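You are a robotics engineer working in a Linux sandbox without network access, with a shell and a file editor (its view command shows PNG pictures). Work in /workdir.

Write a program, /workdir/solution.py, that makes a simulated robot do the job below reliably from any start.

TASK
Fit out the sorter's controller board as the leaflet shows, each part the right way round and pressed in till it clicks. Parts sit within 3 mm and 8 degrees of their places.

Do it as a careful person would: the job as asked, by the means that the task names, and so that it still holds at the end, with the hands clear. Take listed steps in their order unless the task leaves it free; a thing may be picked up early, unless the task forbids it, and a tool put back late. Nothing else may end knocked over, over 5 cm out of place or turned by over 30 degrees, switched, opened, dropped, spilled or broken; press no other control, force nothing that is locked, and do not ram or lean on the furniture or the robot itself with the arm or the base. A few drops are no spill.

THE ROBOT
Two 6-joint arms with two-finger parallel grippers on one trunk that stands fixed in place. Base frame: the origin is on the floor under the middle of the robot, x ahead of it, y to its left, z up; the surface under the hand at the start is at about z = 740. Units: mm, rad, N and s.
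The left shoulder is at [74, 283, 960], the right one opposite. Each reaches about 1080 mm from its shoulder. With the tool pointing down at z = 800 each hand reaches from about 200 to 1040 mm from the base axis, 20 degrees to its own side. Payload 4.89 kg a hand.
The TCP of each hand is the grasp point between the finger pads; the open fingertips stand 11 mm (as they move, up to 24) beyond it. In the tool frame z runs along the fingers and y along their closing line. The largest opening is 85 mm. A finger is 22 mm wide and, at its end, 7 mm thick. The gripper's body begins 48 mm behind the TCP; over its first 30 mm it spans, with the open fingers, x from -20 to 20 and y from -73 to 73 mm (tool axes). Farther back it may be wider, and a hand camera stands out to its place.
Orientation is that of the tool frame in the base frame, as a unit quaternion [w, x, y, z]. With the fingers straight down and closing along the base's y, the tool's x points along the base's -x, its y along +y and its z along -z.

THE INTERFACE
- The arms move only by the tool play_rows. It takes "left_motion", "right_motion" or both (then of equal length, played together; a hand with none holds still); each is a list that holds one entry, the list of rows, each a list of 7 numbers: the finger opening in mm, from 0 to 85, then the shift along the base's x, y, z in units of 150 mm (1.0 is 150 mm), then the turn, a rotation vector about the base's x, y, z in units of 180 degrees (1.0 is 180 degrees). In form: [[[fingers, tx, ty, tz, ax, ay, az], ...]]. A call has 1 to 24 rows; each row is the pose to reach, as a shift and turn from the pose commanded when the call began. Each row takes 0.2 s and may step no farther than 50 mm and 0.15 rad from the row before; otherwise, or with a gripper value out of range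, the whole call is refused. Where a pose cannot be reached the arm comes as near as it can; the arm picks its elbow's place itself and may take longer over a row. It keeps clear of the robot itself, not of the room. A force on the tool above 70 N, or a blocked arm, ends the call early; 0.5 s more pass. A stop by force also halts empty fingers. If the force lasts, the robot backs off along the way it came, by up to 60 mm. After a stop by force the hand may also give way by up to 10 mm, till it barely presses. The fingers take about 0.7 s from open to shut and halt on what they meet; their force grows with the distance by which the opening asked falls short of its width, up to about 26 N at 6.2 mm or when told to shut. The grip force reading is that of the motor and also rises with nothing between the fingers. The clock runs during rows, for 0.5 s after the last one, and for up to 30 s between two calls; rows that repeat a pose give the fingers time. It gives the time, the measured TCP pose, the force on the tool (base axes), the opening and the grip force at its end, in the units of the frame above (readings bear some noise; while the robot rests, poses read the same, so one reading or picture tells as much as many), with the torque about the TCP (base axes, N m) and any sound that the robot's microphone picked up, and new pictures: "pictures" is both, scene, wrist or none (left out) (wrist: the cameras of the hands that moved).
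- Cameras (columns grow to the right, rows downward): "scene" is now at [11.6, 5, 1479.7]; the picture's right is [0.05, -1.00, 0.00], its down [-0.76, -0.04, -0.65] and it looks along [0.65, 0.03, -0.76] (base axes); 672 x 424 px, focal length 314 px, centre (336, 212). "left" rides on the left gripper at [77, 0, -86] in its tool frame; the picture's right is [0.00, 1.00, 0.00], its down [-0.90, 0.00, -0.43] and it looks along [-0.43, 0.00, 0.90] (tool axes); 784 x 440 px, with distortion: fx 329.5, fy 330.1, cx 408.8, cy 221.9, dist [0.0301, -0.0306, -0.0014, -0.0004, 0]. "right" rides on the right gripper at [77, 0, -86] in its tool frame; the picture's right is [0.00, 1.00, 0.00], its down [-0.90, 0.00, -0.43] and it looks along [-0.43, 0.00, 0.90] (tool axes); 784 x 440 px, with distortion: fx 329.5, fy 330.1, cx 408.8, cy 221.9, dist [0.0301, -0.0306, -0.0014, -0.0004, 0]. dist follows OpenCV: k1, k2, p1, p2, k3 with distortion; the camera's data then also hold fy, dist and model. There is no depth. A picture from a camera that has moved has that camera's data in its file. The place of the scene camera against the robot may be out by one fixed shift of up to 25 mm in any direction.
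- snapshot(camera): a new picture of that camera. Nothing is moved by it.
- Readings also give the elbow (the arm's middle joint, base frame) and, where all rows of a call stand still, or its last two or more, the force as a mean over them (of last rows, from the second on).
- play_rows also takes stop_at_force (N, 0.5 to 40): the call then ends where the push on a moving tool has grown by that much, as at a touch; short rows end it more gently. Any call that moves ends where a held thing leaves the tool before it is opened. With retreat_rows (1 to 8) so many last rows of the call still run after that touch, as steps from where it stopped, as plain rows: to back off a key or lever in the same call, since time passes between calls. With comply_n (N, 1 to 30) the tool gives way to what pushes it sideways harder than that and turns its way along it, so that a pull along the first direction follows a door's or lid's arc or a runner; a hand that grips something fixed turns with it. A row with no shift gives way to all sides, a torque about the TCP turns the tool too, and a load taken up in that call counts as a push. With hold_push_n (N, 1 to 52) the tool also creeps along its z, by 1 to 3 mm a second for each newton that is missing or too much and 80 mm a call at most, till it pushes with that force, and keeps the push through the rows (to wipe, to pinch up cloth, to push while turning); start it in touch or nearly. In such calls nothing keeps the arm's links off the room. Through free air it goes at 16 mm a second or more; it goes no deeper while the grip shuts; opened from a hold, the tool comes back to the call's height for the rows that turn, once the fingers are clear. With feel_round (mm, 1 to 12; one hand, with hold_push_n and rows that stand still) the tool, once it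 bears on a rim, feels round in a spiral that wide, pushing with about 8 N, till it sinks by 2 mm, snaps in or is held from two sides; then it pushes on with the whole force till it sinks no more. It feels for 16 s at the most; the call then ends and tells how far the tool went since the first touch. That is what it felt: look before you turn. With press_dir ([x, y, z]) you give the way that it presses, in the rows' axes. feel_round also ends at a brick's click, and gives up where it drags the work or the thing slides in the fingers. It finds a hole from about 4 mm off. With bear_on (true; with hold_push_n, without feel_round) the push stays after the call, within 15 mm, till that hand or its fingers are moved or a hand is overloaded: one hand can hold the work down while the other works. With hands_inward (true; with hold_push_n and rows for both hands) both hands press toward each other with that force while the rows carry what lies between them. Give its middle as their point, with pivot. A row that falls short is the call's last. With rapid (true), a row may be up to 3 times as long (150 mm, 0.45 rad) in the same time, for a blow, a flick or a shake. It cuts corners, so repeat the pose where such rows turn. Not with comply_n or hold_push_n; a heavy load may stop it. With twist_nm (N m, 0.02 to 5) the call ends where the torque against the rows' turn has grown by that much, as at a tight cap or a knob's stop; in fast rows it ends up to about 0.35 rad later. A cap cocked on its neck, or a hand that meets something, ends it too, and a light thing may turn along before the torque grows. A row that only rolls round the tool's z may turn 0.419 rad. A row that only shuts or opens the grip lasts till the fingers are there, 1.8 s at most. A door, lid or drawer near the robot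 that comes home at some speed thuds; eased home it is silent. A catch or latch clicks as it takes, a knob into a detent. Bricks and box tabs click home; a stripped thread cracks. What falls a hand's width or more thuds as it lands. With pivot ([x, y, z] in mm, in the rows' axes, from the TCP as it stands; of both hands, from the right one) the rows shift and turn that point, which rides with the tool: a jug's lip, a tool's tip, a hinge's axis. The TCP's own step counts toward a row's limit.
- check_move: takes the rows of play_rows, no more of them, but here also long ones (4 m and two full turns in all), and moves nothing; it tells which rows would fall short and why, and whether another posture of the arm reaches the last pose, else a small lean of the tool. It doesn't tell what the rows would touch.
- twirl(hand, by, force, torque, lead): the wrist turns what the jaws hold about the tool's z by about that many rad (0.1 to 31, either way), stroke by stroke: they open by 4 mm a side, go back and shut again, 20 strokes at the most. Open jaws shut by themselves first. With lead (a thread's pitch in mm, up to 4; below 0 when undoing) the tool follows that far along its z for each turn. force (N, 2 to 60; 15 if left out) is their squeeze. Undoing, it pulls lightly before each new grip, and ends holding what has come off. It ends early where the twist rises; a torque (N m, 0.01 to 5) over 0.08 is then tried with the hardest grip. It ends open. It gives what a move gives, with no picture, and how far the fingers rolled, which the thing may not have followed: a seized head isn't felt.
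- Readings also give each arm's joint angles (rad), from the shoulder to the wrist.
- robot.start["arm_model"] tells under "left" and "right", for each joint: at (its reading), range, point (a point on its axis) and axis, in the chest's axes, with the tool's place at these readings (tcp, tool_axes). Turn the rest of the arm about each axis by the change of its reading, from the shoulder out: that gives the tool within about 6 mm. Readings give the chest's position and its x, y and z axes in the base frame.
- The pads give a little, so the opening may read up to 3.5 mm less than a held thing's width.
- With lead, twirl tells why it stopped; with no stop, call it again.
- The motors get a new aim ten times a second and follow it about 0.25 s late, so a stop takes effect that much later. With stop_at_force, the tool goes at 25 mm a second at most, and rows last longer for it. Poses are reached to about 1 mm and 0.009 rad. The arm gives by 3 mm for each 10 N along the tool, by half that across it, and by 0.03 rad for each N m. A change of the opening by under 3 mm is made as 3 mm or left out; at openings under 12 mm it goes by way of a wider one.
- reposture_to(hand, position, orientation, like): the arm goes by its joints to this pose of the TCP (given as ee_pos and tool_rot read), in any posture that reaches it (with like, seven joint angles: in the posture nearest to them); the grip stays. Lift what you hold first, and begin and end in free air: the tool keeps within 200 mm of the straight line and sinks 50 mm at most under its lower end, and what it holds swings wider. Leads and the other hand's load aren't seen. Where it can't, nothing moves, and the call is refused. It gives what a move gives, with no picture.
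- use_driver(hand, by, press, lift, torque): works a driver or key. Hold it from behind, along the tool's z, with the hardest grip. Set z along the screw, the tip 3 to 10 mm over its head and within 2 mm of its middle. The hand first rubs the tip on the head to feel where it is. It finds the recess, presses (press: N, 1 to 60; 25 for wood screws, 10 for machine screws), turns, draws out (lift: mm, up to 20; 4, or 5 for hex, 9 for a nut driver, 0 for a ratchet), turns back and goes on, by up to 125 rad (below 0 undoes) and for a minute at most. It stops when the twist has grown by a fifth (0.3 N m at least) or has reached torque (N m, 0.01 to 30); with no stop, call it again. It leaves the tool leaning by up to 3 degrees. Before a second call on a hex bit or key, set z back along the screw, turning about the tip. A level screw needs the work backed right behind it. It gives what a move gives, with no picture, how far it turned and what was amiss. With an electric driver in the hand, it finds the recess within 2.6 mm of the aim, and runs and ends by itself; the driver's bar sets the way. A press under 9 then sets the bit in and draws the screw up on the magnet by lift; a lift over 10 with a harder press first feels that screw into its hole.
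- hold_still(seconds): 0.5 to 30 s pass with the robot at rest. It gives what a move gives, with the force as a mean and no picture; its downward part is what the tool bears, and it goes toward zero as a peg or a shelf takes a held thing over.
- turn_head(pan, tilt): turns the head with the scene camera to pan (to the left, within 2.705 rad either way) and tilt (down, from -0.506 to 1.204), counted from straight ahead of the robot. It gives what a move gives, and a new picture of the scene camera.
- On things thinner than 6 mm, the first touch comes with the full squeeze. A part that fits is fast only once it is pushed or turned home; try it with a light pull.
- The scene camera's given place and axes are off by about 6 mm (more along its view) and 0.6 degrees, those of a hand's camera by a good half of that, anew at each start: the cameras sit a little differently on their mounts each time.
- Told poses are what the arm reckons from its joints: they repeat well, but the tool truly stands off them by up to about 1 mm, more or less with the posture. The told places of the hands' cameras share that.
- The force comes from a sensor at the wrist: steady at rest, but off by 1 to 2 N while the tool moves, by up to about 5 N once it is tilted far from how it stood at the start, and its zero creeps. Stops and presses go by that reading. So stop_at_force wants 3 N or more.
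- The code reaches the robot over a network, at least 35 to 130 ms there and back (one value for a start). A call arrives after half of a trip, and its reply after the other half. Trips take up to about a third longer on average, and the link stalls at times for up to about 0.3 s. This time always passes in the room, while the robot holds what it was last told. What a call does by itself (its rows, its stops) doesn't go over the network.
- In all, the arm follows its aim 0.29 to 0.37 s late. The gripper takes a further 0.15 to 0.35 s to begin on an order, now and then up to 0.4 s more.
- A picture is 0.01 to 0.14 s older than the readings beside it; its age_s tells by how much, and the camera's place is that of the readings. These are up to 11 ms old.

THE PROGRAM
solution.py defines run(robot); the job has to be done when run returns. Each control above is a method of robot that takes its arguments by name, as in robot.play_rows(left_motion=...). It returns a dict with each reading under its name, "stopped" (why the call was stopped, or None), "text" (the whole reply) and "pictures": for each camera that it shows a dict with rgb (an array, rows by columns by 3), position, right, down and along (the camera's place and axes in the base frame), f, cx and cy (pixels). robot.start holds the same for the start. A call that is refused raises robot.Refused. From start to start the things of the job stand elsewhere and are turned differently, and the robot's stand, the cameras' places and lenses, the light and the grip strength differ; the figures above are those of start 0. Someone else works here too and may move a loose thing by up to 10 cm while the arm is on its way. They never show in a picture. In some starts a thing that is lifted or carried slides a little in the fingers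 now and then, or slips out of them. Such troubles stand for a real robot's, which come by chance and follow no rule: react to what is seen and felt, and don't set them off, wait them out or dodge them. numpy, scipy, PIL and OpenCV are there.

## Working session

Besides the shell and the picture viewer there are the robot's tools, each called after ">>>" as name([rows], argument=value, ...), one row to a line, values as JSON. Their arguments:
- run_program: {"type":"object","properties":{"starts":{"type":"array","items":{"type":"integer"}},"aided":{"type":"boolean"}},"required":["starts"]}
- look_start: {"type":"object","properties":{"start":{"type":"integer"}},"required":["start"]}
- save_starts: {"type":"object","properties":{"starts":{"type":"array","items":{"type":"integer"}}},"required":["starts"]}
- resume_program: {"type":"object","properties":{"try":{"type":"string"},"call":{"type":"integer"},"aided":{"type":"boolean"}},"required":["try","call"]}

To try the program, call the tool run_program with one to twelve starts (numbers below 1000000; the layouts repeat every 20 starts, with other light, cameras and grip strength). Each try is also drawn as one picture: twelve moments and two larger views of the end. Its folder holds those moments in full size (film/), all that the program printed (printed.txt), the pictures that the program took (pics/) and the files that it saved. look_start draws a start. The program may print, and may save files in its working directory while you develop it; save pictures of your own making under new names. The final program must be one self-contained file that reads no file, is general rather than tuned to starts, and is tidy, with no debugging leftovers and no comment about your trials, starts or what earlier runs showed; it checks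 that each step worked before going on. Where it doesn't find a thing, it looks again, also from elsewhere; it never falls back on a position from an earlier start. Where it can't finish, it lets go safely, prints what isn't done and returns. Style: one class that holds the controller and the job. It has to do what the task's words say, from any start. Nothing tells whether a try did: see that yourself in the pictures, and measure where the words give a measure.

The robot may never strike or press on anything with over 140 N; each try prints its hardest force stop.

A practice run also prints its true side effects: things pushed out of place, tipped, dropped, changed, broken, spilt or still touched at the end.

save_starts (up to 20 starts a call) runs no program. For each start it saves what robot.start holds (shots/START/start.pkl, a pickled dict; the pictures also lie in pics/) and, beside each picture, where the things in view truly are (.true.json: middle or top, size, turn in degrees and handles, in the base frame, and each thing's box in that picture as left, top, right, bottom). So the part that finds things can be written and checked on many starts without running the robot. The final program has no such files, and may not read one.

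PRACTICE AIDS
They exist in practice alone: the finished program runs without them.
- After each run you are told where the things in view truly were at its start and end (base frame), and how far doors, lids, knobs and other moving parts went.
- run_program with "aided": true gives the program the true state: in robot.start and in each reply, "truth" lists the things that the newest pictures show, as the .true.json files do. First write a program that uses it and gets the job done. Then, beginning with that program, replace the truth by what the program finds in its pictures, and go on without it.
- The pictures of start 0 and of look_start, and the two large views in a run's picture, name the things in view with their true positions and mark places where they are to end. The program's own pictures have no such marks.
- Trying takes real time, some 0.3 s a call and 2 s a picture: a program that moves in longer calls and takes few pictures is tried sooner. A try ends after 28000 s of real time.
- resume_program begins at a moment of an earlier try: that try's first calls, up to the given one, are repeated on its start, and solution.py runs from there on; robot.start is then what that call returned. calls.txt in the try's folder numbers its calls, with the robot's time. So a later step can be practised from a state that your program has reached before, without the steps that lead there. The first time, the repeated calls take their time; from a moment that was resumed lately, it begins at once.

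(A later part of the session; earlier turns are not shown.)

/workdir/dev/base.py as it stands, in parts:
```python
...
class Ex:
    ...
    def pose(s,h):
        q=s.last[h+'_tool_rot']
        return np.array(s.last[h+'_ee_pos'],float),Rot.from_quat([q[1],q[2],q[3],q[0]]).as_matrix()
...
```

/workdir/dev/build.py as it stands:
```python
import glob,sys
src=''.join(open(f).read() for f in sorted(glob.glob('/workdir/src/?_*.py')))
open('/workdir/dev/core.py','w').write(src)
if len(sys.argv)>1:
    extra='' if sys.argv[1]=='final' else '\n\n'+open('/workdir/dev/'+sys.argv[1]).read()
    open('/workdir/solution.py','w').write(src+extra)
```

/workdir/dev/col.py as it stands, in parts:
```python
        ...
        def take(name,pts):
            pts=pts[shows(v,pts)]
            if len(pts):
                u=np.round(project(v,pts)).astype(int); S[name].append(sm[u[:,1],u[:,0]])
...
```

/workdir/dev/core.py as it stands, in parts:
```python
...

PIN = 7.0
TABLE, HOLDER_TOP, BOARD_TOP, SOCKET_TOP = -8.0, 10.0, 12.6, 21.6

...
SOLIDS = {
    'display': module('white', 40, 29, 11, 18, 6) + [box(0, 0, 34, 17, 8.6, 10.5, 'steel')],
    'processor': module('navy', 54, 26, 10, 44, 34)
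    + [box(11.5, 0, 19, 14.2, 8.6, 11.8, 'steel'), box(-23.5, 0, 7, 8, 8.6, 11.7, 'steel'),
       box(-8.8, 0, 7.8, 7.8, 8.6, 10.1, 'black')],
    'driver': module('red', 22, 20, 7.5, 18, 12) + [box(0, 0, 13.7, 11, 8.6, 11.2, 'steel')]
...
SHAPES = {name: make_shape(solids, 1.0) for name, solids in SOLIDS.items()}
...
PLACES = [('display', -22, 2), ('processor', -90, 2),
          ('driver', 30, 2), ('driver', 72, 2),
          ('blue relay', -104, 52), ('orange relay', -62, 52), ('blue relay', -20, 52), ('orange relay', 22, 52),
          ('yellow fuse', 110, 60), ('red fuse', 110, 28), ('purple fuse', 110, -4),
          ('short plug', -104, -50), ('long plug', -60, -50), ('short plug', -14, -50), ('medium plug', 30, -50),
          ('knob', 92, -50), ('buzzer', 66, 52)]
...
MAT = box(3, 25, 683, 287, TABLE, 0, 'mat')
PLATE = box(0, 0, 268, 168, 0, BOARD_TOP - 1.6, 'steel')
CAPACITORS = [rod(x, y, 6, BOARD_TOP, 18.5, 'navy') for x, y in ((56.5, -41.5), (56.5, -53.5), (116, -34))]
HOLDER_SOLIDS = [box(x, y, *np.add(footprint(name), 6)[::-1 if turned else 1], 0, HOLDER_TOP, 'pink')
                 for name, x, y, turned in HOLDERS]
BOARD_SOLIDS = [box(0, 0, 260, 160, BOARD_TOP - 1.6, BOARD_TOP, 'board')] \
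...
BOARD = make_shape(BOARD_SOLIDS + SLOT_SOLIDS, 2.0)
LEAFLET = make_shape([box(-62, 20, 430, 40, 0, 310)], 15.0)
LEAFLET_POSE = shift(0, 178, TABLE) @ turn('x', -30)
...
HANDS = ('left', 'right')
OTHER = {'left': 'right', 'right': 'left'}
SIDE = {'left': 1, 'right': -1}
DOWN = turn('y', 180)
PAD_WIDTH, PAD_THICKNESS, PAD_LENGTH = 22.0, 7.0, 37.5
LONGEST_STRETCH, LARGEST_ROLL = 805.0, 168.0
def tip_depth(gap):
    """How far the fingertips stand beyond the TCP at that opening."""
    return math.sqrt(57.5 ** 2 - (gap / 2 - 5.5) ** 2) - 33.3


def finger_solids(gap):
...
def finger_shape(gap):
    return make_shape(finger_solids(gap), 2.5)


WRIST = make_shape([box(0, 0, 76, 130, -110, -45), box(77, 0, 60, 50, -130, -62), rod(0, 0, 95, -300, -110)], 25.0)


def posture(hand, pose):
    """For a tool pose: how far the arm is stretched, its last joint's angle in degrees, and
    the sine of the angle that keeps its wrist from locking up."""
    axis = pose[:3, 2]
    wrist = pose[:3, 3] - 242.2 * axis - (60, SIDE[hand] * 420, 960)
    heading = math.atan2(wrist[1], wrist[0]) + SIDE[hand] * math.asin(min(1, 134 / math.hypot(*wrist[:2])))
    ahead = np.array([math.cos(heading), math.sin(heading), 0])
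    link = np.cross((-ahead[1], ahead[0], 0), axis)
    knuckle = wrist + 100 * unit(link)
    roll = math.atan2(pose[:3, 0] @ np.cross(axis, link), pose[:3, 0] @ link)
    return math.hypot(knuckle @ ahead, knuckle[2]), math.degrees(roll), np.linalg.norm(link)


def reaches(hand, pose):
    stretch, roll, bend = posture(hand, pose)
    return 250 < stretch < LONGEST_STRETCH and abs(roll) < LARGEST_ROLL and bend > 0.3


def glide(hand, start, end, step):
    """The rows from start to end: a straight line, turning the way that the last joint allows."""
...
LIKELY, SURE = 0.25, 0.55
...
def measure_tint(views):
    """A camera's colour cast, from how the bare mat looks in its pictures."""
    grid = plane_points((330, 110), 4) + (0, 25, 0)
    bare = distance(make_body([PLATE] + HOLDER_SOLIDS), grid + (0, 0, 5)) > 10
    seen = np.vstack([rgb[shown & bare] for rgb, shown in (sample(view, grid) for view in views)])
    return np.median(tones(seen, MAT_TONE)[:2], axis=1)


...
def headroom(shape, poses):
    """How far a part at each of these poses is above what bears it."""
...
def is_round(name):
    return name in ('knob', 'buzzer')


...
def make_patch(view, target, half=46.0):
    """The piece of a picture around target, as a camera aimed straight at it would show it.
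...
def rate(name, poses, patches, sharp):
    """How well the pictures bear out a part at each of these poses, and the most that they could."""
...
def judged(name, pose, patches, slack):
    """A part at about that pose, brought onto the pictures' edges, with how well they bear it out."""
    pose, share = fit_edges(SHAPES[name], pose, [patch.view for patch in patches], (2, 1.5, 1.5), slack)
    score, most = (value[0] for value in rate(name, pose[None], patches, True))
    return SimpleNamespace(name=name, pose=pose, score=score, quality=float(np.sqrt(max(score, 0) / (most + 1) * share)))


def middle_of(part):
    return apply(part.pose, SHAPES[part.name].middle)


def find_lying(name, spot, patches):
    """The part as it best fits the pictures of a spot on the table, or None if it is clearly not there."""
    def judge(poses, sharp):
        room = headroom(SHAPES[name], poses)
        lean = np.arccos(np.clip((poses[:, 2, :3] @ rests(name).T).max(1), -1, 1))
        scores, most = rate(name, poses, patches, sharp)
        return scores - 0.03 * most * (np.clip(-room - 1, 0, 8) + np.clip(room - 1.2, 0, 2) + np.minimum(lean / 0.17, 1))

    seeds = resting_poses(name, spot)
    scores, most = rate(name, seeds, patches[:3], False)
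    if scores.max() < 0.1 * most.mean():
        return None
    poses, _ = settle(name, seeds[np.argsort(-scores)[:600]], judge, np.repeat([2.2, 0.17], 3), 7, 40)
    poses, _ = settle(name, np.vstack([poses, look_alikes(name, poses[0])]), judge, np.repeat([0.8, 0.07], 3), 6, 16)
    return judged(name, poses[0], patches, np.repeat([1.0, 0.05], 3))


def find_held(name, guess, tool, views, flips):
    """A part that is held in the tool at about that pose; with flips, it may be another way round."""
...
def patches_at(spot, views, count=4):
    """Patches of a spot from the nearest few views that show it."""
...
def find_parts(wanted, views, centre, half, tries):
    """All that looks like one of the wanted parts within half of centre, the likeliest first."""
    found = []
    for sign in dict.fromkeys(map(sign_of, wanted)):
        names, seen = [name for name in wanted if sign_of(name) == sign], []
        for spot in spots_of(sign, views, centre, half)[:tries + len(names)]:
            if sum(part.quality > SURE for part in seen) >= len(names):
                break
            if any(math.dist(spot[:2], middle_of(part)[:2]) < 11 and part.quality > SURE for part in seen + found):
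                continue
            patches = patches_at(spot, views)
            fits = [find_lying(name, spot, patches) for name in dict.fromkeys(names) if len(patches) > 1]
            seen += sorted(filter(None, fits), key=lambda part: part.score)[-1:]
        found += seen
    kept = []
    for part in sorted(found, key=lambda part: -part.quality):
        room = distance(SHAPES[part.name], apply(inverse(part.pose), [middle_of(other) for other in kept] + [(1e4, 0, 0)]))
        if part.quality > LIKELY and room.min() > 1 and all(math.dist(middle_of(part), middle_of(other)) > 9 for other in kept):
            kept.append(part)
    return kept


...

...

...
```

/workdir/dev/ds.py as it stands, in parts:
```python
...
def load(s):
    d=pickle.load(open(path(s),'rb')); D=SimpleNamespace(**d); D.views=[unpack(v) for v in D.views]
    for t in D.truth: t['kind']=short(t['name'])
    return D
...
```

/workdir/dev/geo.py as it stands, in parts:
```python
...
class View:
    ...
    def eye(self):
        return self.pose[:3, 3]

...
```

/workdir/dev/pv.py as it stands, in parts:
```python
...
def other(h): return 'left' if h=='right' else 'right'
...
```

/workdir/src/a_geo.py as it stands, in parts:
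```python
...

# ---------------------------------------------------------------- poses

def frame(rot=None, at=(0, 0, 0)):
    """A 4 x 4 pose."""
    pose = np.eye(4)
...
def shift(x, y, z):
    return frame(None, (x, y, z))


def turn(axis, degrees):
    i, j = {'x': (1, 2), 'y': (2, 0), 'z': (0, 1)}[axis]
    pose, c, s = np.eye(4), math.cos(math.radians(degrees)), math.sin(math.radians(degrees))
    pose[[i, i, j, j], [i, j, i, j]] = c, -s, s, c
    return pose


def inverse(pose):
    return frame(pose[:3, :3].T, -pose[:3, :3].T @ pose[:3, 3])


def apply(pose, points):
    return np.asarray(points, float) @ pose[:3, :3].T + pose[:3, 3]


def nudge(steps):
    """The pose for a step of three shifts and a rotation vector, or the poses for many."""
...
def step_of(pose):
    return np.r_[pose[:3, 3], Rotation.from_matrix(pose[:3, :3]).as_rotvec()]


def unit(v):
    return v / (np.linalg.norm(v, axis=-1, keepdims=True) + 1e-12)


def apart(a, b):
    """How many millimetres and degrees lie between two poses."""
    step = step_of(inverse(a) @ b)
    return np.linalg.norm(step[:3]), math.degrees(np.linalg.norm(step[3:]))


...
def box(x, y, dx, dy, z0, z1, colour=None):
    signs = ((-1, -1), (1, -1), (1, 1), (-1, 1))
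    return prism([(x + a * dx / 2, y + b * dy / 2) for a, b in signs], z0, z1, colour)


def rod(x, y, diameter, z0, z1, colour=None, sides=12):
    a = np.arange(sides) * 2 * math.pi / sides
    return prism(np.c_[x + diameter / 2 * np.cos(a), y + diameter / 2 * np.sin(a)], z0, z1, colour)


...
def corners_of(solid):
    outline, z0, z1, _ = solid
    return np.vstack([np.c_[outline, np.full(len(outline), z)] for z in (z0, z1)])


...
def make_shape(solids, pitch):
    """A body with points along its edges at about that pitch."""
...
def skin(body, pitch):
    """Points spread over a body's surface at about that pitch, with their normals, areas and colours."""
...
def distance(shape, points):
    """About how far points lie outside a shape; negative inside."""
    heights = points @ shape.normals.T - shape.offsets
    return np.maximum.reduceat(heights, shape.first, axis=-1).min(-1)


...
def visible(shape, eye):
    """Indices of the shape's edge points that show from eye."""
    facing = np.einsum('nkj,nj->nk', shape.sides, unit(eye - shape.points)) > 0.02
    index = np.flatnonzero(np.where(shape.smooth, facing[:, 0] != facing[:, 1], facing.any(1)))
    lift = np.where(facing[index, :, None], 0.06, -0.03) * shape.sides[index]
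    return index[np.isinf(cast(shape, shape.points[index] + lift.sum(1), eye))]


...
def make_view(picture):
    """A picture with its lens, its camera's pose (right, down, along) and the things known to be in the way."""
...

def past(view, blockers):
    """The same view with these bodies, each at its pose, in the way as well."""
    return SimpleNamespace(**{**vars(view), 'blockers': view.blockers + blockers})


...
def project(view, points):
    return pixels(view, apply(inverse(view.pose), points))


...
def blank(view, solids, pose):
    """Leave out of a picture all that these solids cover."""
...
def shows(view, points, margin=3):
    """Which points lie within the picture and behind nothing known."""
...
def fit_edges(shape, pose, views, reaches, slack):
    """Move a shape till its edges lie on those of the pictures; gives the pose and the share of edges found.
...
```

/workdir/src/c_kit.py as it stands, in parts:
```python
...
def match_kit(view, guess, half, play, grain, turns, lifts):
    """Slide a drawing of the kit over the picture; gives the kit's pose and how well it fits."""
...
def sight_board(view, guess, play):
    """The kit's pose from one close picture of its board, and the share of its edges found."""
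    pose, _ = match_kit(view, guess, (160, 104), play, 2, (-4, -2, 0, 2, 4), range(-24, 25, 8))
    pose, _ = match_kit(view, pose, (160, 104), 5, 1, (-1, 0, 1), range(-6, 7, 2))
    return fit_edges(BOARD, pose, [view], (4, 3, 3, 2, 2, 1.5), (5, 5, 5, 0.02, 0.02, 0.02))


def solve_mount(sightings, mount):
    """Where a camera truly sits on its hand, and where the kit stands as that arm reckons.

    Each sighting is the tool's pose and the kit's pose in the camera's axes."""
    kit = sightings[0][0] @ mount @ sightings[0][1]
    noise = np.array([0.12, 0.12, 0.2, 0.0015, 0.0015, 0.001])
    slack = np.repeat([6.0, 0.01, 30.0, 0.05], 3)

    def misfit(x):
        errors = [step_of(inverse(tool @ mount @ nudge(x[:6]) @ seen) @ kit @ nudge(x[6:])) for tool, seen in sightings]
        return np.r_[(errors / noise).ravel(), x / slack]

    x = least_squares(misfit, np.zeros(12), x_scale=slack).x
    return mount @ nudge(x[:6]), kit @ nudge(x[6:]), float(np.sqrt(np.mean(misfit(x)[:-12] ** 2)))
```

```bash
cd /workdir; cat > src/e_plan.py <<'E'


# ---------------------------------------------------------------- planning the grips

TOP = turn('y', 180)
LEAST_CONTACT, FINGER_ROOM = 10.0, 1.5
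PLAYS = ((5.0, 0.0), (2.6, 0.5))
FINGERS = make_shape(finger_solids(0), 2.0).points - (0, 0, tip_depth(0))
FINGERS = FINGERS[FINGERS[:, 2] > -47]


def twins(name):
    """The turns about its upright axis that leave a part the same."""
    return [turn('z', degrees) for degrees in range(0, 360, 15 if is_round(name) else 180 if 'fuse' in name else 360)]


@functools.lru_cache(maxsize=None)
def fine_skin(name):
    return skin(SHAPES[name], 1.0)[:3]


def grips_along(name, closing, approach, offsets):
    """Grips on a part that close and come in along these of its directions, at every depth and at these offsets aside.

    A grip's tips is the fingertips' pose in the part's frame; its hold grows with what the pads get to touch."""
    points, normals, areas = fine_skin(name)
    rot, middle = np.array([np.cross(closing, approach), closing, approach]).T, SHAPES[name].middle
    x, y, z = ((points - middle) @ rot).T
    depths, grips = np.arange(z.min() + 3, z.max() + 2, 0.6 if np.ptp(z) < 12 else 1.0), []
    for offset in offsets:
        cover = np.clip(PAD_WIDTH / 2 - 0.3 - abs(x - offset), 0, 1) * np.clip(depths[:, None] - 0.3 - z, 0, 1)
        ends, touched, centres = [], [], []
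        for side in (-1, 1):
            ends.append(np.where(cover > 0, side * y, -99).max(1))
            touch = cover * areas * np.maximum(side * normals @ closing, 0) ** 4 \
                * np.exp(np.minimum(side * y - ends[-1][:, None], 0) / 1.2)
            touched.append(touch.sum(1) + 1e-6)
            centres.append(touch @ np.c_[x, z] / touched[-1][:, None])
        contact = np.minimum(*touched) * np.exp(-(np.subtract(*centres) ** 2).sum(1) / 25)
        centre, width = (ends[1] - ends[0]) / 2, ends[0] + ends[1]
        swept = (abs(x - offset) < PAD_WIDTH / 2 + 1.5) & (z < depths[:, None] + 1.5)
        span = 2 * np.where(swept, abs(y - centre[:, None]), 0).max(1)
        grips += [SimpleNamespace(tips=frame(rot, middle + rot @ (offset, centre[i], depths[i])), width=width[i], span=span[i],
                                  hold=math.log(min(contact[i], 150)) + 0.001 * contact[i] - 0.01 * abs(offset))
                  for i in np.flatnonzero((contact > LEAST_CONTACT) & (span < width + 2.5) & (span < 65))]
    return grips


def tool_of(grip):
    """The tool's pose in the part's frame."""
    return grip.tips @ shift(0, 0, -tip_depth(grip.width))


def changed(thing, **values):
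    return SimpleNamespace(**{**vars(thing), **values})


def both_ways(grip):
    """The grip with the hand's camera on the one side and on the other."""
    return [grip, changed(grip, tips=grip.tips @ turn('z', 180))]


def finger_points(poses, gaps):
    """Points on the lower fingers, for fingertips at these poses and openings."""
    points = FINGERS + np.sign(FINGERS) * (0, 0.5, 0) * np.reshape(gaps, (-1, 1, 1))
    return (points @ poses[:, :3, :3].transpose(0, 2, 1) + poses[:, None, :3, 3]).astype(np.float32)


def make_terrain(things, centre):
    """How high these things, each solids at a pose, stand around centre: with a narrow berth and with a wide one."""
    origin, heights = np.round(centre[:2]) - 90, np.full((181, 181), TABLE, np.float32)
    blocks = [apply(pose, corners_of(solid)) for solids, pose in things for solid in solids]
    for corners in sorted(blocks, key=lambda corners: corners[:, 2].max()):
        hull = cv2.convexHull(np.round((corners[:, :2] - origin) * 16).astype(np.int32))
        cv2.fillConvexPoly(heights, hull, float(corners[:, 2].max()), cv2.LINE_8, 4)
    return SimpleNamespace(origin=origin.astype(np.float32),
                           heights=[cv2.dilate(heights, np.ones((size, size), np.uint8)) for size in (3, 7)])


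def with_room(grips, pose, terrain, least):
    """Those grips on a part at pose that stay that far above the terrain, each with the opening that there is room for."""
    if not grips:
        return []
    poses, spans = pose @ np.array([grip.tips for grip in grips]), np.array([grip.span for grip in grips])

    def room(gaps, berth):
        points = finger_points(poses, gaps)
        ground = cv2.remap(terrain.heights[berth], points[..., :2] - terrain.origin, None, cv2.INTER_NEAREST,
                           borderMode=cv2.BORDER_REPLICATE)
        return (points[..., 2] - ground).min(1)

    shut, kept = room(spans, 0), {}
    for play, cost in PLAYS[::-1]:
        gaps = np.maximum(spans + 2 * play, 12.5)
        narrow, wide = np.minimum(shut, room(gaps, 0)), room(gaps, 1)
        for i in np.flatnonzero(narrow >= least):
            hold = grips[i].hold - cost - 0.4 * (wide[i] < least) - 0.15 * (narrow[i] < 1.5)
            if i not in kept or hold > kept[i].hold:
                kept[i] = changed(grips[i], gap=gaps[i], room=narrow[i], hold=hold)
    return sorted(kept.values(), key=lambda grip: -grip.hold)


def picking_grips(name, pose, terrain):
    """The grips by which a part at pose can be lifted, coming from about straight above; the best first."""
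    down, grips = -pose[2, :3], []
    axes = [twin[:3, 0] for twin in twins(name)[:12]] if is_round(name) else list(np.eye(3)[:2])
    for closing in axes + [np.eye(3)[2]]:
        if abs(closing @ down) > (0.14 if is_round(name) and abs(down[2]) < 0.7 else 0.75):
            continue
        straight = unit(down - closing * (closing @ down))
        for degrees in (0, -15, 15, -30, 30):
            approach = Rotation.from_rotvec(closing * math.radians(degrees)).apply(straight)
            lean = math.degrees(math.acos(min(1, approach @ down)))
            grips += [changed(grip, hold=grip.hold - 0.015 * lean)
                      for grip in grips_along(name, closing, approach, np.arange(-16.5, 17, 3 if is_round(name) else 1.5))]
    return with_room(grips, pose, terrain, 0.4)


@functools.lru_cache(maxsize=None)
def top_grips(name):
    """The grips from a part's top, by which it can be pressed in."""
    grips = []
    for across, degrees in itertools.product((0, 90), (0, -15, 15, -28, 28)):
        rot = (turn('z', across) @ TOP @ turn('y', degrees))[:3, :3]
        grips += [changed(grip, hold=grip.hold - 0.025 * abs(degrees) - across / 150)
                  for grip in grips_along(name, rot[:, 1], rot[:, 2], (0,))]
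    return grips


@functools.lru_cache(maxsize=None)
def hand_shape(gap):
    return make_shape(finger_solids(gap) + WRIST.solids, 6.0)


def fingers_clear(first, grips):
    """For each of these grips, whether its fingers keep off those of a first one on the same part, shut or open."""
    poses, clear = inverse(first.tips) @ np.array([grip.tips for grip in grips]), True
    for own, theirs in ((first.width, 'gap'), (first.width, 'width'), (first.width + 8, 'width')):
        points = finger_points(poses, [getattr(grip, theirs) for grip in grips]) + np.float32([0, 0, tip_depth(own)])
        clear &= distance(finger_shape(round(own)), points).min(1) > FINGER_ROOM
    return clear


def hands_clear(first, second):
    """Whether two hands with these grips on one part keep well off each other."""
    rooms = []
    for a, b in ((first, second), (second, first)):
        points = hand_shape(round(b.width + 8)).points
        points = apply(inverse(tool_of(a)) @ tool_of(b), points[points[:, 2] < -25])
        rooms.append(distance(hand_shape(round(a.width + 8)), points).min())
    return min(rooms) > 8 and first.tips[:3, 2] @ second.tips[:3, 2] < 0.35


def meeting_turn(giver, give, take):
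    """How a part is turned for a handover, so that the hands come at it from their own sides and from above."""
    a, b = give.tips[:3, 2], take.tips[:3, 2]
    across, down = unit(a - b), unit(a + b + 0.02 * give.tips[:3, 1])
    down = unit(down - across * (down @ across))
    x, z = SIDE[giver] * across, -down
    return frame(np.array([x, np.cross(z, x), z]))
E
python dev/build.py; cd dev; cat > p6.py <<'E'
import pickle,numpy as np
A=[];C=[]
for s in range(20):
    a,c,P,K=pickle.load(open(f'A{s}.pkl','rb')); A+=a; C+=[(s,)+x for x in c]
for n in sorted({a[1] for a in A}):
    T=[a for a in A if a[1]==n and a[4]==n and a[3]<9]; F=sorted([a for a in A if a[1]==n and not(a[4]==n and a[3]<9)],key=lambda a:-a[2])
    print(n,len(T),'q',sorted(a[2] for a in T)[:4],np.median([a[2] for a in T]),'false',len(F),[(f[0],f[2],f[5]) for f in F[:4]])
print()
for n in sorted({a[1] for a in A}):
    T=[(p[1],s) for s,k,G in C for p in G if p[0]==n==p[3]==k and p[2]<5]; F=sorted([(p[1],s,k,p[3],float(p[2])) for s,k,G in C for p in G if p[0]==n and not(p[3]==n and p[2]<9)],reverse=True)
    print(n,len(T),sum(k==n for s,k,G in C),sorted(T)[:3],np.median([t[0] for t in T]),'false',len(F),F[:3])
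E
python p6.py
```

```text
blue relay 39 q [0.69, 0.7, 0.71, 0.71] 0.77 false 0 []
buzzer 20 q [0.55, 0.61, 0.62, 0.64] 0.745 false 3 [(15, 0.33, [-451, 145, 15]), (9, 0.26, [-485, 53, 2]), (15, 0.26, [-486, 53, 2])]
display 20 q [0.58, 0.61, 0.74, 0.74] 0.835 false 96 [(4, 0.47, [153, 267, 3]), (13, 0.47, [161, 194, 14]), (12, 0.46, [167, 209, 6]), (18, 0.45, [-422, 52, 1])]
driver 40 q [0.39, 0.43, 0.43, 0.44] 0.545 false 1 [(11, 0.36, [-130, 166, 13])]
knob 15 q [0.69, 0.78, 0.78, 0.79] 0.8 false 5 [(9, 0.88, [218, -44, 8]), (7, 0.86, [195, -98, 8]), (15, 0.86, [252, 41, 7]), (16, 0.82, [-23, 134, 8])]
long plug 18 q [0.44, 0.52, 0.53, 0.55] 0.615 false 15 [(8, 0.54, [30, -50, 10]), (11, 0.53, [30, -50, 10]), (5, 0.52, [30, -50, 10]), (13, 0.52, [30, -50, 10])]
medium plug 20 q [0.49, 0.51, 0.53, 0.54] 0.595 false 3 [(2, 0.49, [-13, -50, 16]), (10, 0.47, [390, 83, 1]), (1, 0.45, [-104, -50, 10])]
orange relay 39 q [0.73, 0.73, 0.73, 0.73] 0.79 false 0 []
processor 20 q [0.39, 0.4, 0.41, 0.44] 0.49 false 0 []
purple fuse 20 q [0.58, 0.58, 0.6, 0.61] 0.64 false 0 []
red fuse 20 q [0.49, 0.57, 0.59, 0.59] 0.645 false 0 []
short plug 40 q [0.44, 0.5, 0.52, 0.54] 0.605 false 10 [(3, 0.42, [-61, -51, 18]), (16, 0.29, [-61, -52, 22]), (17, 0.29, [-17, -51, 25]), (3, 0.28, [-97, -55, 23])]
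yellow fuse 20 q [0.54, 0.59, 0.6, 0.64] 0.715 false 5 [(14, 0.52, [413, 56, 3]), (14, 0.49, [447, 52, 4]), (14, 0.48, [414, 15, 3]), (14, 0.47, [429, 14, 3])]

blue relay 40 40 [(0.64, 15), (0.65, 14), (0.66, 11)] 0.765 false 19 [(0.45, 14, 'processor', 'processor', 18.4), (0.45, 4, 'processor', 'processor', 15.7), (0.44, 9, 'purple fuse', 'processor', 13.3)]
buzzer 20 20 [(0.73, 1), (0.73, 5), (0.73, 15)] 0.805 false 17 [(0.67, 1, 'orange relay', 'display', 11.5), (0.62, 2, 'knob', 'knob', 63.4), (0.6, 1, 'yellow fuse', 'display', 9.5)]
display 20 20 [(0.61, 8), (0.63, 0), (0.71, 2)] 0.76 false 12 [(0.4, 5, 'red fuse', 'red fuse', 47.5), (0.34, 15, 'driver', 'driver', 61.6), (0.34, 8, 'driver', 'long plug', 36.7)]
driver 40 40 [(0.55, 11), (0.55, 14), (0.58, 2)] 0.68 false 0 []
knob 16 17 [(0.57, 8), (0.59, 6), (0.63, 3)] 0.73 false 110 [(0.9, 7, 'purple fuse', 'purple fuse', 57.6), (0.81, 15, 'processor', 'processor', 59.4), (0.63, 3, 'medium plug', 'display', 13.1)]
long plug 20 20 [(0.47, 11), (0.49, 17), (0.51, 15)] 0.66 false 0 []
medium plug 18 21 [(0.48, 11), (0.51, 4), (0.52, 15)] 0.615 false 0 []
orange relay 43 42 [(0.66, 6), (0.71, 10), (0.71, 16)] 0.79 false 1 [(0.31, 18, 'orange relay', 'orange relay', 13.2)]
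processor 20 20 [(0.62, 13), (0.66, 15), (0.68, 2)] 0.725 false 0 []
purple fuse 20 20 [(0.62, 0), (0.63, 1), (0.64, 6)] 0.69 false 0 []
red fuse 20 20 [(0.62, 7), (0.65, 10), (0.66, 0)] 0.73 false 6 [(0.41, 7, 'display', 'driver', 2.2), (0.4, 5, 'short plug', 'driver', 3.0), (0.37, 13, 'blue relay', 'driver', 4.0)]
short plug 40 40 [(0.35, 15), (0.43, 13), (0.45, 3)] 0.6 false 2 [(0.43, 4, 'display', 'medium plug', 73.5), (0.38, 8, 'medium plug', 'medium plug', 2.7)]
yellow fuse 20 20 [(0.65, 14), (0.66, 8), (0.7, 11)] 0.755 false 34 [(0.66, 19, 'driver', 'driver', 10.8), (0.59, 11, 'driver', 'driver', 11.0), (0.59, 2, 'driver', 'driver', 9.8)]
```

```bash
cd /workdir; python - <<'E'
p='src/d_parts.py'; s=open(p).read()
old=s[s.index("    kept = []\n    for part in sorted(found"):]
new='''    kept = []
    for part in sorted(found, key=lambda part: -part.score * part.quality):
        possible = headroom(SHAPES[part.name], part.pose[None])[0] > -5 and not any(overlap(part, other) for other in kept)
        if part.quality > LIKELY and possible:
            kept.append(part)
    return sorted(kept, key=lambda part: -part.quality)


def height_in_socket(name, seat, views):
    """How high a part stands over its seat, and how well the pictures bear out that it is there."""
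    heights = np.arange(-2, 10, 0.5)
    scores, most = rate(name, np.array([seat @ shift(0, 0, z) for z in heights]),
                        [make_patch(view, apply(seat, SHAPES[name].middle)) for view in views], True)
    return heights[scores.argmax()], scores.max() / (most.max() + 1)
'''
s=s.replace(old,new)
s=s.replace('''def find_lying(''','''def overlap(a, b):
    """Whether two parts would lie well within each other."""
    return any((distance(SHAPES[p.name], apply(inverse(p.pose) @ q.pose, SHAPES[q.name].points)) < -0.7).mean() > 0.08
               for p, q in ((a, b), (b, a))) or math.dist(middle_of(a), middle_of(b)) < 9


def find_lying(''')
s=s.replace('''    return SimpleNamespace(name=name, pose=pose, score=score, quality=float(np.sqrt(max(score, 0) / (most + 1) * share)))''','''    return SimpleNamespace(name=name, pose=pose, score=score / sum(patch.worth for patch in patches),
                           quality=math.sqrt(max(score, 0) / (most + 1) * share))''')
s=s.replace("for part in seen + found):","for part in seen):")
open(p,'w').write(s)
p='src/b_models.py'; s=open(p).read()
s=s.replace("DOWN = turn('y', 180)\n","")
s=s.replace("def posture(hand, pose):\n    \"\"\"For a tool pose:","def posture(hand, pose):\n    \"\"\"For a tool pose in the base frame:")
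s=s.replace("WRIST = make_shape([box(0, 0, 76, 130, -110, -45), box(77, 0, 60, 50, -130, -62), rod(0, 0, 95, -300, -110)], 25.0)","WRIST = make_shape([box(0, 0, 76, 130, -110, -48), box(77, 0, 60, 50, -130, -62), rod(0, 0, 95, -300, -110)], 25.0)")
open(p,'w').write(s)
p='src/a_geo.py'; s=open(p).read()
s=s.replace('''def past(view, blockers):
    """The same view with these bodies, each at its pose, in the way as well."""
    return SimpleNamespace(**{**vars(view), 'blockers': view.blockers + blockers})
''','''def past(view, blockers):
    """The same view with these bodies, each at its pose, in the way as well."""
    return changed(view, blockers=view.blockers + blockers)
''')
s=s.replace('''

# ---------------------------------------------------------------- poses
''','''

def changed(record, **values):
    return SimpleNamespace(**{**vars(record), **values})


# ---------------------------------------------------------------- poses
''')
open(p,'w').write(s)
p='src/e_plan.py'; s=open(p).read()
s=s.replace('''def changed(thing, **values):
    return SimpleNamespace(**{**vars(thing), **values})


''','')
open(p,'w').write(s)
E
cat > src/f_job.py <<'E'


# ---------------------------------------------------------------- the controller and the job

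CRUISE = 105.0
DOWN = turn('z', 90) @ TOP
BOARD_LOOKS = [(260, 0, 25), (190, -65, 45), (190, 0, -5), (190, 65, 45), (175, 0, 55)]
SIDE_LOOKS = [(280, -90, 0), (300, 30, -65), (280, 130, 0), (300, 30, 65), (300, 20, 0)]
CLOSE_LOOKS = [(-80, 60), (0, 0), (80, 60)]
MEETING = (0, -190)


class GiveUp(Exception):
    """The step at hand can't be done as it was planned."""


class BoardFitter:
    """Poses are in the kit's frame, as each arm reckons it; only aim, kit and tool are in the base frame."""

    def __init__(self, robot):
        self.robot, self.reply = robot, robot.start
        self.aim = {hand: self.tool(hand) for hand in HANDS}
        self.gap = {hand: min(85.0, self.width(hand)) for hand in HANDS}
        self.told_mount = {hand: inverse(self.tool(hand)) @ make_view(robot.start['pictures'][hand]).pose
                           for hand in HANDS}
        self.mount = dict(self.told_mount)
        self.kit = {hand: shift(650, 0, 748) @ turn('z', -90) for hand in HANDS}
        self.tint = {hand: np.zeros(2) for hand in HANDS}
        self.board = np.eye(4)
        self.held, self.loose, self.felt, self.done = {}, [], [], set()
        self.clicked = False

    # ------------------------------------------------------------ moving

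    def tool(self, hand):
        w, x, y, z = self.reply[hand + '_tool_rot']
        return frame(Rotation.from_quat([x, y, z, w]).as_matrix(), self.reply[hand + '_ee_pos'])

    def width(self, hand):
        return self.reply[hand + '_width']

    def reached(self, hand):
        return inverse(self.kit[hand]) @ self.tool(hand)

    def aimed(self, hand):
        return inverse(self.kit[hand]) @ self.aim[hand]

    def play(self, tracks, rest=0, pictures=None, **options):
        """Play each hand's rows of poses in the base frame; gives whether they ran to their end."""
        count = max(map(len, tracks.values())) + rest
        tracks = {hand: track + track[-1:] * (count - len(track)) for hand, track in tracks.items()}
        for first in range(0, count, 24):
            parts = {hand: [self.aim[hand]] + track[first:first + 24] for hand, track in tracks.items()}
            motions = {hand + '_motion': [[[float(self.gap[hand]), *((pose - part[0])[:3, 3] / 150).tolist(),
                                            *(step_of(pose @ inverse(part[0]))[3:] / math.pi).tolist()]
                                           for pose in part[1:]]] for hand, part in parts.items()}
            if pictures and first + 24 >= count:
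                motions['pictures'] = pictures
            try:
                self.reply = self.robot.play_rows(**motions, **options)
            except self.robot.Refused as refusal:
                raise GiveUp(f'a move was refused: {refusal}') from refusal
            self.clicked |= bool(self.reply.get('heard')) and any(word in self.reply['heard'] for word in ('snap', 'click'))
            if self.reply['stopped'] or self.reply.get('heard'): dbg('   stop', self.reply['stopped'], 'heard', self.reply.get('heard'))  # DBG
            for hand, part in parts.items():
                self.follow(hand, part if self.reply['stopped'] else part[-1:] * 2)
            self.check_held()
            if self.reply['stopped']:
                return False
        return True

    def follow(self, hand, track):
        """Keep track of the commanded pose, from which rows are counted: it lies on the track just played."""
        tool = self.tool(hand)
        nearest = []
        for a, b in zip(track, track[1:]):
            way = (b - a)[:3, 3]
            share = np.clip((tool - a)[:3, 3] @ way / (way @ way + 1e-9), 0, 1)
            nearest.append(frame((b if share > 0.5 else a)[:3, :3], a[:3, 3] + share * way))
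        aim = min(nearest, key=lambda pose: np.dot(apart(pose, tool), (1, 1)))
        length, degrees = apart(aim, tool)
        loaded = not self.reply['stopped'] and np.linalg.norm(self.reply[hand + '_ft_force']) > 7
        share = 0 if loaded else 1 if length > 2.5 or degrees > 1.5 else 0.1
        self.aim[hand] = aim @ nudge(share * step_of(inverse(aim) @ tool))

    def check_held(self):
        for hand, held in list(self.held.items()):
            if self.width(hand) < max(1.5, held.width - 6):
                del self.held[hand]
                below = frame(None, self.reached(hand)[:3, 3] * (1, 1, 0))
                self.loose.insert(0, SimpleNamespace(name=held.name, pose=below, quality=1.0))
                raise GiveUp(f'the {held.name} slipped out of the fingers')

    def line(self, hand, *legs):
        """Rows along straight legs, each a pose and the longest step towards it."""
        track = [self.aim[hand]]
        for pose, step in legs:
            track += glide(hand, track[-1], self.kit[hand] @ pose, step)
        return track[1:]

    def move(self, hand, *legs, **options):
        return self.play({hand: self.line(hand, *legs)}, **options)

    def set_fingers(self, hand, gap, **options):
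        self.gap[hand] = gap
        self.play({hand: [self.aim[hand]]}, rest=1, **options)

    def clears_leaflet(self, pose, gap, margin):
        points = np.vstack([finger_shape(round(gap)).points[::5], WRIST.points])
        return distance(LEAFLET, apply(inverse(LEAFLET_POSE) @ pose, points)).min() > margin

    def can_reach(self, hand, pose, gap, margin=4.0):
        return reaches(hand, self.kit[hand] @ pose) and self.clears_leaflet(pose, gap, margin)

    def route(self, hand, goal):
        """Rows that go up, across over everything on the table, and down to the goal."""
        start, kit = self.aimed(hand), self.kit[hand]
        gap = self.width(hand) if hand in self.held else max(self.width(hand), self.gap[hand])
        for height, back in itertools.product((CRUISE, 170, 240, 330), (0, 60)):
            over = [shift(0, -back, max(0, height - pose[2, 3])) @ pose for pose in (start, goal)]
            across = glide(hand, kit @ over[0], kit @ over[1], 45.0)
            if all(self.clears_leaflet(inverse(kit) @ pose, gap, 8.0) for pose in across[:-1]):
                up, down = (glide(hand, kit @ a, kit @ b, 45.0) if apart(a, b)[0] > 0.01 else []
                            for a, b in ((start, over[0]), (over[1], goal)))
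                return up + across + down
        raise GiveUp('there is no way past the leaflet')

    def travel(self, goals, **options):
        """Bring each hand to its goal through free air."""
        for _ in range(3):
            arrived = self.play({hand: self.route(hand, goal) for hand, goal in goals.items()}, **options)
            if arrived and all(np.less(apart(self.reached(hand), goal), 3).all() for hand, goal in goals.items()):
                return
            dbg('   short', {h: np.round(apart(self.reached(h), g), 1) for h, g in goals.items()}, self.reply['text'][:200])  # DBG
        raise GiveUp('a hand did not get where it was sent')

    def home(self, hand):
        return inverse(self.kit[hand]) @ shift(420, SIDE[hand] * 400, self.kit[hand][2, 3] + 200) @ TOP

    def send(self, hand, goal, **options):
        """Bring one hand to its goal and the other out of its way."""
        other = OTHER[hand]
        if apart(self.aimed(other), self.home(other))[0] > 20:
            if math.dist(self.aimed(other)[:2, 3], goal[:2, 3]) < 330 or SIDE[hand] * (self.aimed(other) - goal)[0, 3] < 100:
                self.travel({other: self.home(other)})
            else:
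                return self.travel({other: self.home(other), hand: goal}, **options)
        return self.travel({hand: goal}, **options)

    # ------------------------------------------------------------ looking

    def view(self, hand, fingers=True):
        """The picture that this hand's camera took with the last move, less the leaflet and the hand's own fingers."""
        if hand not in (self.reply.get('pictures') or {}):
            raise GiveUp('a picture is missing')
        view = make_view(self.reply['pictures'][hand])
        view.hand, view.tint = hand, self.tint[hand]
        view.tool = frame(view.pose[:3, :3] @ self.told_mount[hand][:3, :3].T, self.reply[hand + '_ee_pos'])
        view.pose = inverse(self.kit[hand]) @ view.tool @ self.mount[hand]
        if fingers:
            blank(view, finger_solids(self.width(hand)), view.pose @ inverse(self.mount[hand]))
        return view

    def held_view(self, hand):
        """The last picture for a look at what is held: only what lies behind the fingers is left out."""
        return past(self.view(hand, False), [(finger_shape(round(self.width(h))), self.reached(h)) for h in HANDS
                                             if h == hand or h in self.held])

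    def vantage(self, hand, target, far, yaw=0, pitch=25.0, aside=(0, 0)):
        """A tool pose whose camera looks at target from that far, pitched from the vertical towards yaw
        and then shifted aside, or as near to that as the arm and the leaflet allow."""
        lean = math.degrees(math.acos(self.mount[hand][2, 2]))
        for share, more in sorted(itertools.product((1, 0.8, 0.6, 0.3, 0), range(0, 41, 8)),
                                  key=lambda choice: choice[1] - 40 * choice[0]):
            pose = turn('z', share * yaw) @ turn('x', min(pitch + more, 60) - lean) @ DOWN
            camera = pose @ self.mount[hand]
            pose = shift(*(target - far * camera[:3, 2] - camera[:3, 3] + (aside[0], share * aside[1], 0))) @ pose
            pose[2, 3] = max(pose[2, 3], 90)
            if self.can_reach(hand, pose, self.gap[hand], 10.0):
                return pose
        raise GiveUp('a place to look at is out of reach')

    def find_kit(self):
        """Find the kit roughly with the head's camera, turning the head if need be."""
        picture = self.reply['pictures']['scene']
        for pan, tilt in ((0, 0.9), (0.45, 0.9), (-0.45, 0.9), (0, 0.6), (0, 0.9)):
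            view = make_view(picture)
            kit, _ = match_kit(view, self.kit['left'], (360, 200), 320, 4, range(-40, 41, 4), [0])
            kit, score = match_kit(view, kit, (360, 200), 24, 4, range(-3, 4), [0])
            if score > 0.4:
                self.kit = {hand: kit for hand in HANDS}
                return
            self.travel({hand: self.home(hand) for hand in HANDS})
            self.reply = self.robot.turn_head(pan=pan, tilt=tilt)
            picture = self.reply['pictures']['scene']
        raise GiveUp('the board was not found')

    def calibrate(self):
        """Each hand in turn looks at the board from all sides, while the other looks over its half of the table."""
        views = []
        for hand in HANDS:
            other, sightings = OTHER[hand], []
            for (far, yaw, pitch), (x, y, side_yaw) in zip(BOARD_LOOKS, SIDE_LOOKS):
                self.travel({hand: self.vantage(hand, (0, 0, BOARD_TOP), far, yaw, pitch),
                             other: self.vantage(other, (SIDE[hand] * x, y, 0), 280, side_yaw)}, rest=1, pictures='wrist')
                view = self.view(hand)
                views += [view, self.view(other)]
                seen, share = sight_board(view, np.eye(4), 20 if sightings else 60)
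                if share > 0.45:
                    sightings.append((view.tool, inverse(view.pose) @ seen))
                    self.kit[hand] = self.kit[hand] @ seen
            if len(sightings) < 4:
                raise GiveUp('the board could not be measured')
            self.mount[hand], self.kit[hand] = solve_mount(sightings, self.mount[hand])
            if hand == HANDS[0]:
                self.kit[other] = self.kit[hand]
        for view in views:
            view.pose = inverse(self.kit[view.hand]) @ view.tool @ self.mount[view.hand]
            blank(view, LEAFLET.solids, LEAFLET_POSE)
        for hand in HANDS:
            self.tint[hand][:] = measure_tint([view for view in views if view.hand == hand])
        return views

    def wanted(self):
        return [name for index, (name, _, _) in enumerate(PLACES) if index not in self.done]

    def find_loose(self, wanted, views, centre, half, tries):
        """The parts in these views that are not yet fitted."""
        for view in views:
            blank(view, LEAFLET.solids, LEAFLET_POSE)
            for solids, pose in self.fitted():
                blank(view, solids, pose)
        return find_parts(wanted, views, np.array(centre), half, tries)

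    def look_closely(self, hand, spot):
        views, self.gap[hand] = [], 40.0
        for aside in CLOSE_LOOKS[::1 if self.aimed(hand)[0, 3] < spot[0] else -1]:
            self.send(hand, self.vantage(hand, spot, 195, aside=aside), rest=1, pictures='wrist')
            views.append(self.view(hand))
        return views

    def survey(self):
        """Look over the whole table anew."""
        views = []
        for hand in HANDS:
            self.gap[hand] = 85.0
            for x, y, yaw in ((330, -200, 0), (330, 20, 50), (330, 150, 0), (250, 20, -50), (70, 130, 0), (60, -30, 0), (90, -260, 0)):
                self.send(hand, self.vantage(hand, (-SIDE[hand] * x, y, 0), 290, SIDE[hand] * yaw), rest=1, pictures='wrist')
                views.append(self.view(hand))
        self.loose = self.find_loose(self.wanted(), views, (0, -20), (480, 340), 30)

    def locate(self, name):
        """Look closely where such a part was seen last, then around there, then all over the table."""
        for least in (0.42, 0.3):
            for _ in range(4):
                known = [part for part in self.loose if part.name == name]
                if not known:
                    break
                spot = middle_of(max(known, key=lambda part: part.quality))
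                views = self.look_closely('left' if spot[0] < 0 else 'right', spot)
                near = self.find_loose(self.wanted(), views, spot, 60, 2)
                self.loose = [part for part in self.loose if np.abs(middle_of(part) - spot)[:2].max() > 52]
                found = [part for part in near if part.name == name and part.quality > least]
                self.loose += [part for part in near if part.name != name or part.quality > least]
                dbg('  near', np.round(spot), [(p.name, round(p.quality, 2), np.round(middle_of(p)).tolist()) for p in near]); show('loc', views, near[:0] + found[:1] or near[:1], spot)  # DBG
                found = [part for part in found if math.dist(middle_of(part), spot) < 40]
                if found:
                    return found[0]
                self.loose += [part for part in self.find_loose([name], views, spot, 140, 6)
                               if np.abs(middle_of(part) - spot)[:2].max() > 52 and part.quality > least]
            if least > 0.3:
                self.survey()
        raise GiveUp(f'no {name} was found')

    # ------------------------------------------------------------ planning

    def seat(self, index):
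        _, x, y = PLACES[index]
        return self.board @ shift(x, y, SOCKET_TOP + (KNOB_RISE if PLACES[index][0] == 'knob' else 0))

    def fitted(self):
        return [(SOLIDS[PLACES[index][0]], self.seat(index)) for index in self.done]

    def terrain(self, centre, but=None):
        """All that stands around centre, but for one loose part."""
        loose = [(SOLIDS[part.name], part.pose) for part in self.loose if part is not but and part.quality > 0.35]
        return make_terrain([([MAT] + HOLDER_SOLIDS + self.felt, np.eye(4)),
                             ([PLATE] + BOARD_SOLIDS + CAPACITORS, self.board), *self.fitted(), *loose], centre)

    def pressing_grips(self, hand, index, but=None):
        """The grips by which this hand can press a part into that place; the best first."""
        seat = self.seat(index)
        grips = with_room(top_grips(PLACES[index][0]), seat, self.terrain(seat[:3, 3], but), 1.5)
        reach = {}
        for grip in (way for grip in grips for way in both_ways(grip)):
            key = tuple(np.round(grip.tips[:3, :3], 2).ravel())
            if key not in reach:
                reach[key] = all(self.can_reach(hand, seat @ shift(0, 0, z) @ tool_of(grip), grip.gap) for z in (-8, 60))
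            if reach[key]:
                yield grip

    def can_pick(self, hand, pose, grip):
        tool = pose @ tool_of(grip)
        return all(self.can_reach(hand, tool @ shift(0, 0, -back), grip.gap, 3.0) for back in (0, 45))

    def meeting(self, giver, give, take):
        """Where a part is held for both hands to get at it with these grips, if there is such a pose."""
        for yaw in (0, 20, -20, 40, -40):
            pose = shift(*MEETING, 0) @ turn('z', yaw) @ meeting_turn(giver, give, take)
            tools = {giver: pose @ tool_of(give), OTHER[giver]: pose @ tool_of(take)}
            lift = max(75, 50 - min(apply(tool, WRIST.corners)[:, 2].min() for tool in tools.values()),
                       max(150 + 242 * tool[2, 2] - tool[2, 3] for tool in tools.values()))
            if all(self.can_reach(hand, shift(0, 0, lift) @ tool @ shift(0, 0, -back), 40)
                   for hand, tool in tools.items() for back in (0, 60)):
                return shift(0, 0, lift) @ pose
        return None

    def best_take(self, giver, give, takes):
        """The best of these grips that the other hand can get while giver holds the part, and where they meet."""
        for take, clear in zip(takes, fingers_clear(give, takes)):
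            if clear and hands_clear(give, take):
                meeting = self.meeting(giver, give, take)
                if meeting is not None:
                    return take, meeting
        return None, None

    def plan(self, part, index):
        """How to pick a part up: to press it in at once, to hand it over, or just to lay it down in the clear."""
        terrain, plans = self.terrain(middle_of(part), part), []
        pressing = {hand: list(self.pressing_grips(hand, index, part)) for hand in HANDS}
        nearer = {hand: -0.001 * SIDE[hand] * middle_of(part)[0] for hand in HANDS}
        for hand, twin in itertools.product(HANDS, twins(part.name) if part.pose[2, 2] > 0.6 else []):
            pose = part.pose @ twin
            grip = next((grip for grip in with_room(pressing[hand], pose, terrain, 0.8) if self.can_pick(hand, pose, grip)), None)
            if grip:
                facing = (pose @ grip.tips)[:3, 0] @ DOWN[:3, 0]
                plans.append((20 + grip.hold + nearer[hand] + 0.05 * facing, 'press', hand, pose, grip, None))
        picking = [] if plans else picking_grips(part.name, part.pose, terrain)
        for hand in HANDS:
            takes = few(pressing[OTHER[hand]])
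            pairs = [(give.hold + 1.5 * takes[clear.argmax()].hold + 0.3 * (way.tips[2, 0] < 0) + nearer[hand], way)
                     for give in deepest(picking) if takes and give.tips[2, 2] > -0.35
                     for clear in [fingers_clear(give, takes)] if clear.any() for way in both_ways(give)]
            for worth, give in sorted(pairs, key=lambda pair: -pair[0])[:60]:
                take = self.can_pick(hand, part.pose, give) and self.best_take(hand, give, takes)[0]
                if take:
                    plans.append((worth, 'hand over', hand, part.pose, give, take))
                    break
            grip = next((way for grip in picking for way in both_ways(grip) if self.can_pick(hand, part.pose, way)), None)
            if grip:
                plans.append((grip.hold + nearer[hand] - 20, 'lay down', hand, part.pose, grip, None))
        if not plans:
            raise GiveUp(f'the fingers have no room at the {part.name}')
        _, way, hand, pose, grip, take = max(plans, key=lambda plan: plan[0])
        return SimpleNamespace(way=way, hand=hand, pose=pose, grip=grip, take=take)

    # ------------------------------------------------------------ handling

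    def grasp(self, hand, name, pose, grip):
        """Shut the fingers on a part at pose and check that they got it as planned."""
        self.set_fingers(hand, 0.0)
        dbg(f'  grasp {hand} width {self.width(hand):.1f} / {grip.width:.1f} F', self.reply[hand + '_ft_force'])  # DBG
        if not -2.8 < self.width(hand) - grip.width < 2.2:
            self.set_fingers(hand, grip.gap)
            self.move(hand, (self.aimed(hand) @ shift(0, 0, -45), 15))
            raise GiveUp(f'the fingers did not get the {name} as planned')
        tips = inverse(pose) @ self.reached(hand) @ shift(0, 0, tip_depth(grip.width))
        tips[:3, 3] -= grip.tips[:3, 1] * (grip.tips[:3, 1] @ (tips - grip.tips)[:3, 3])
        self.held[hand] = changed(grip, name=name, tips=frame(grip.tips[:3, :3], tips[:3, 3]))

    def pick(self, part, plan):
        hand, grip, name = plan.hand, plan.grip, part.name
        self.gap[hand] = grip.gap
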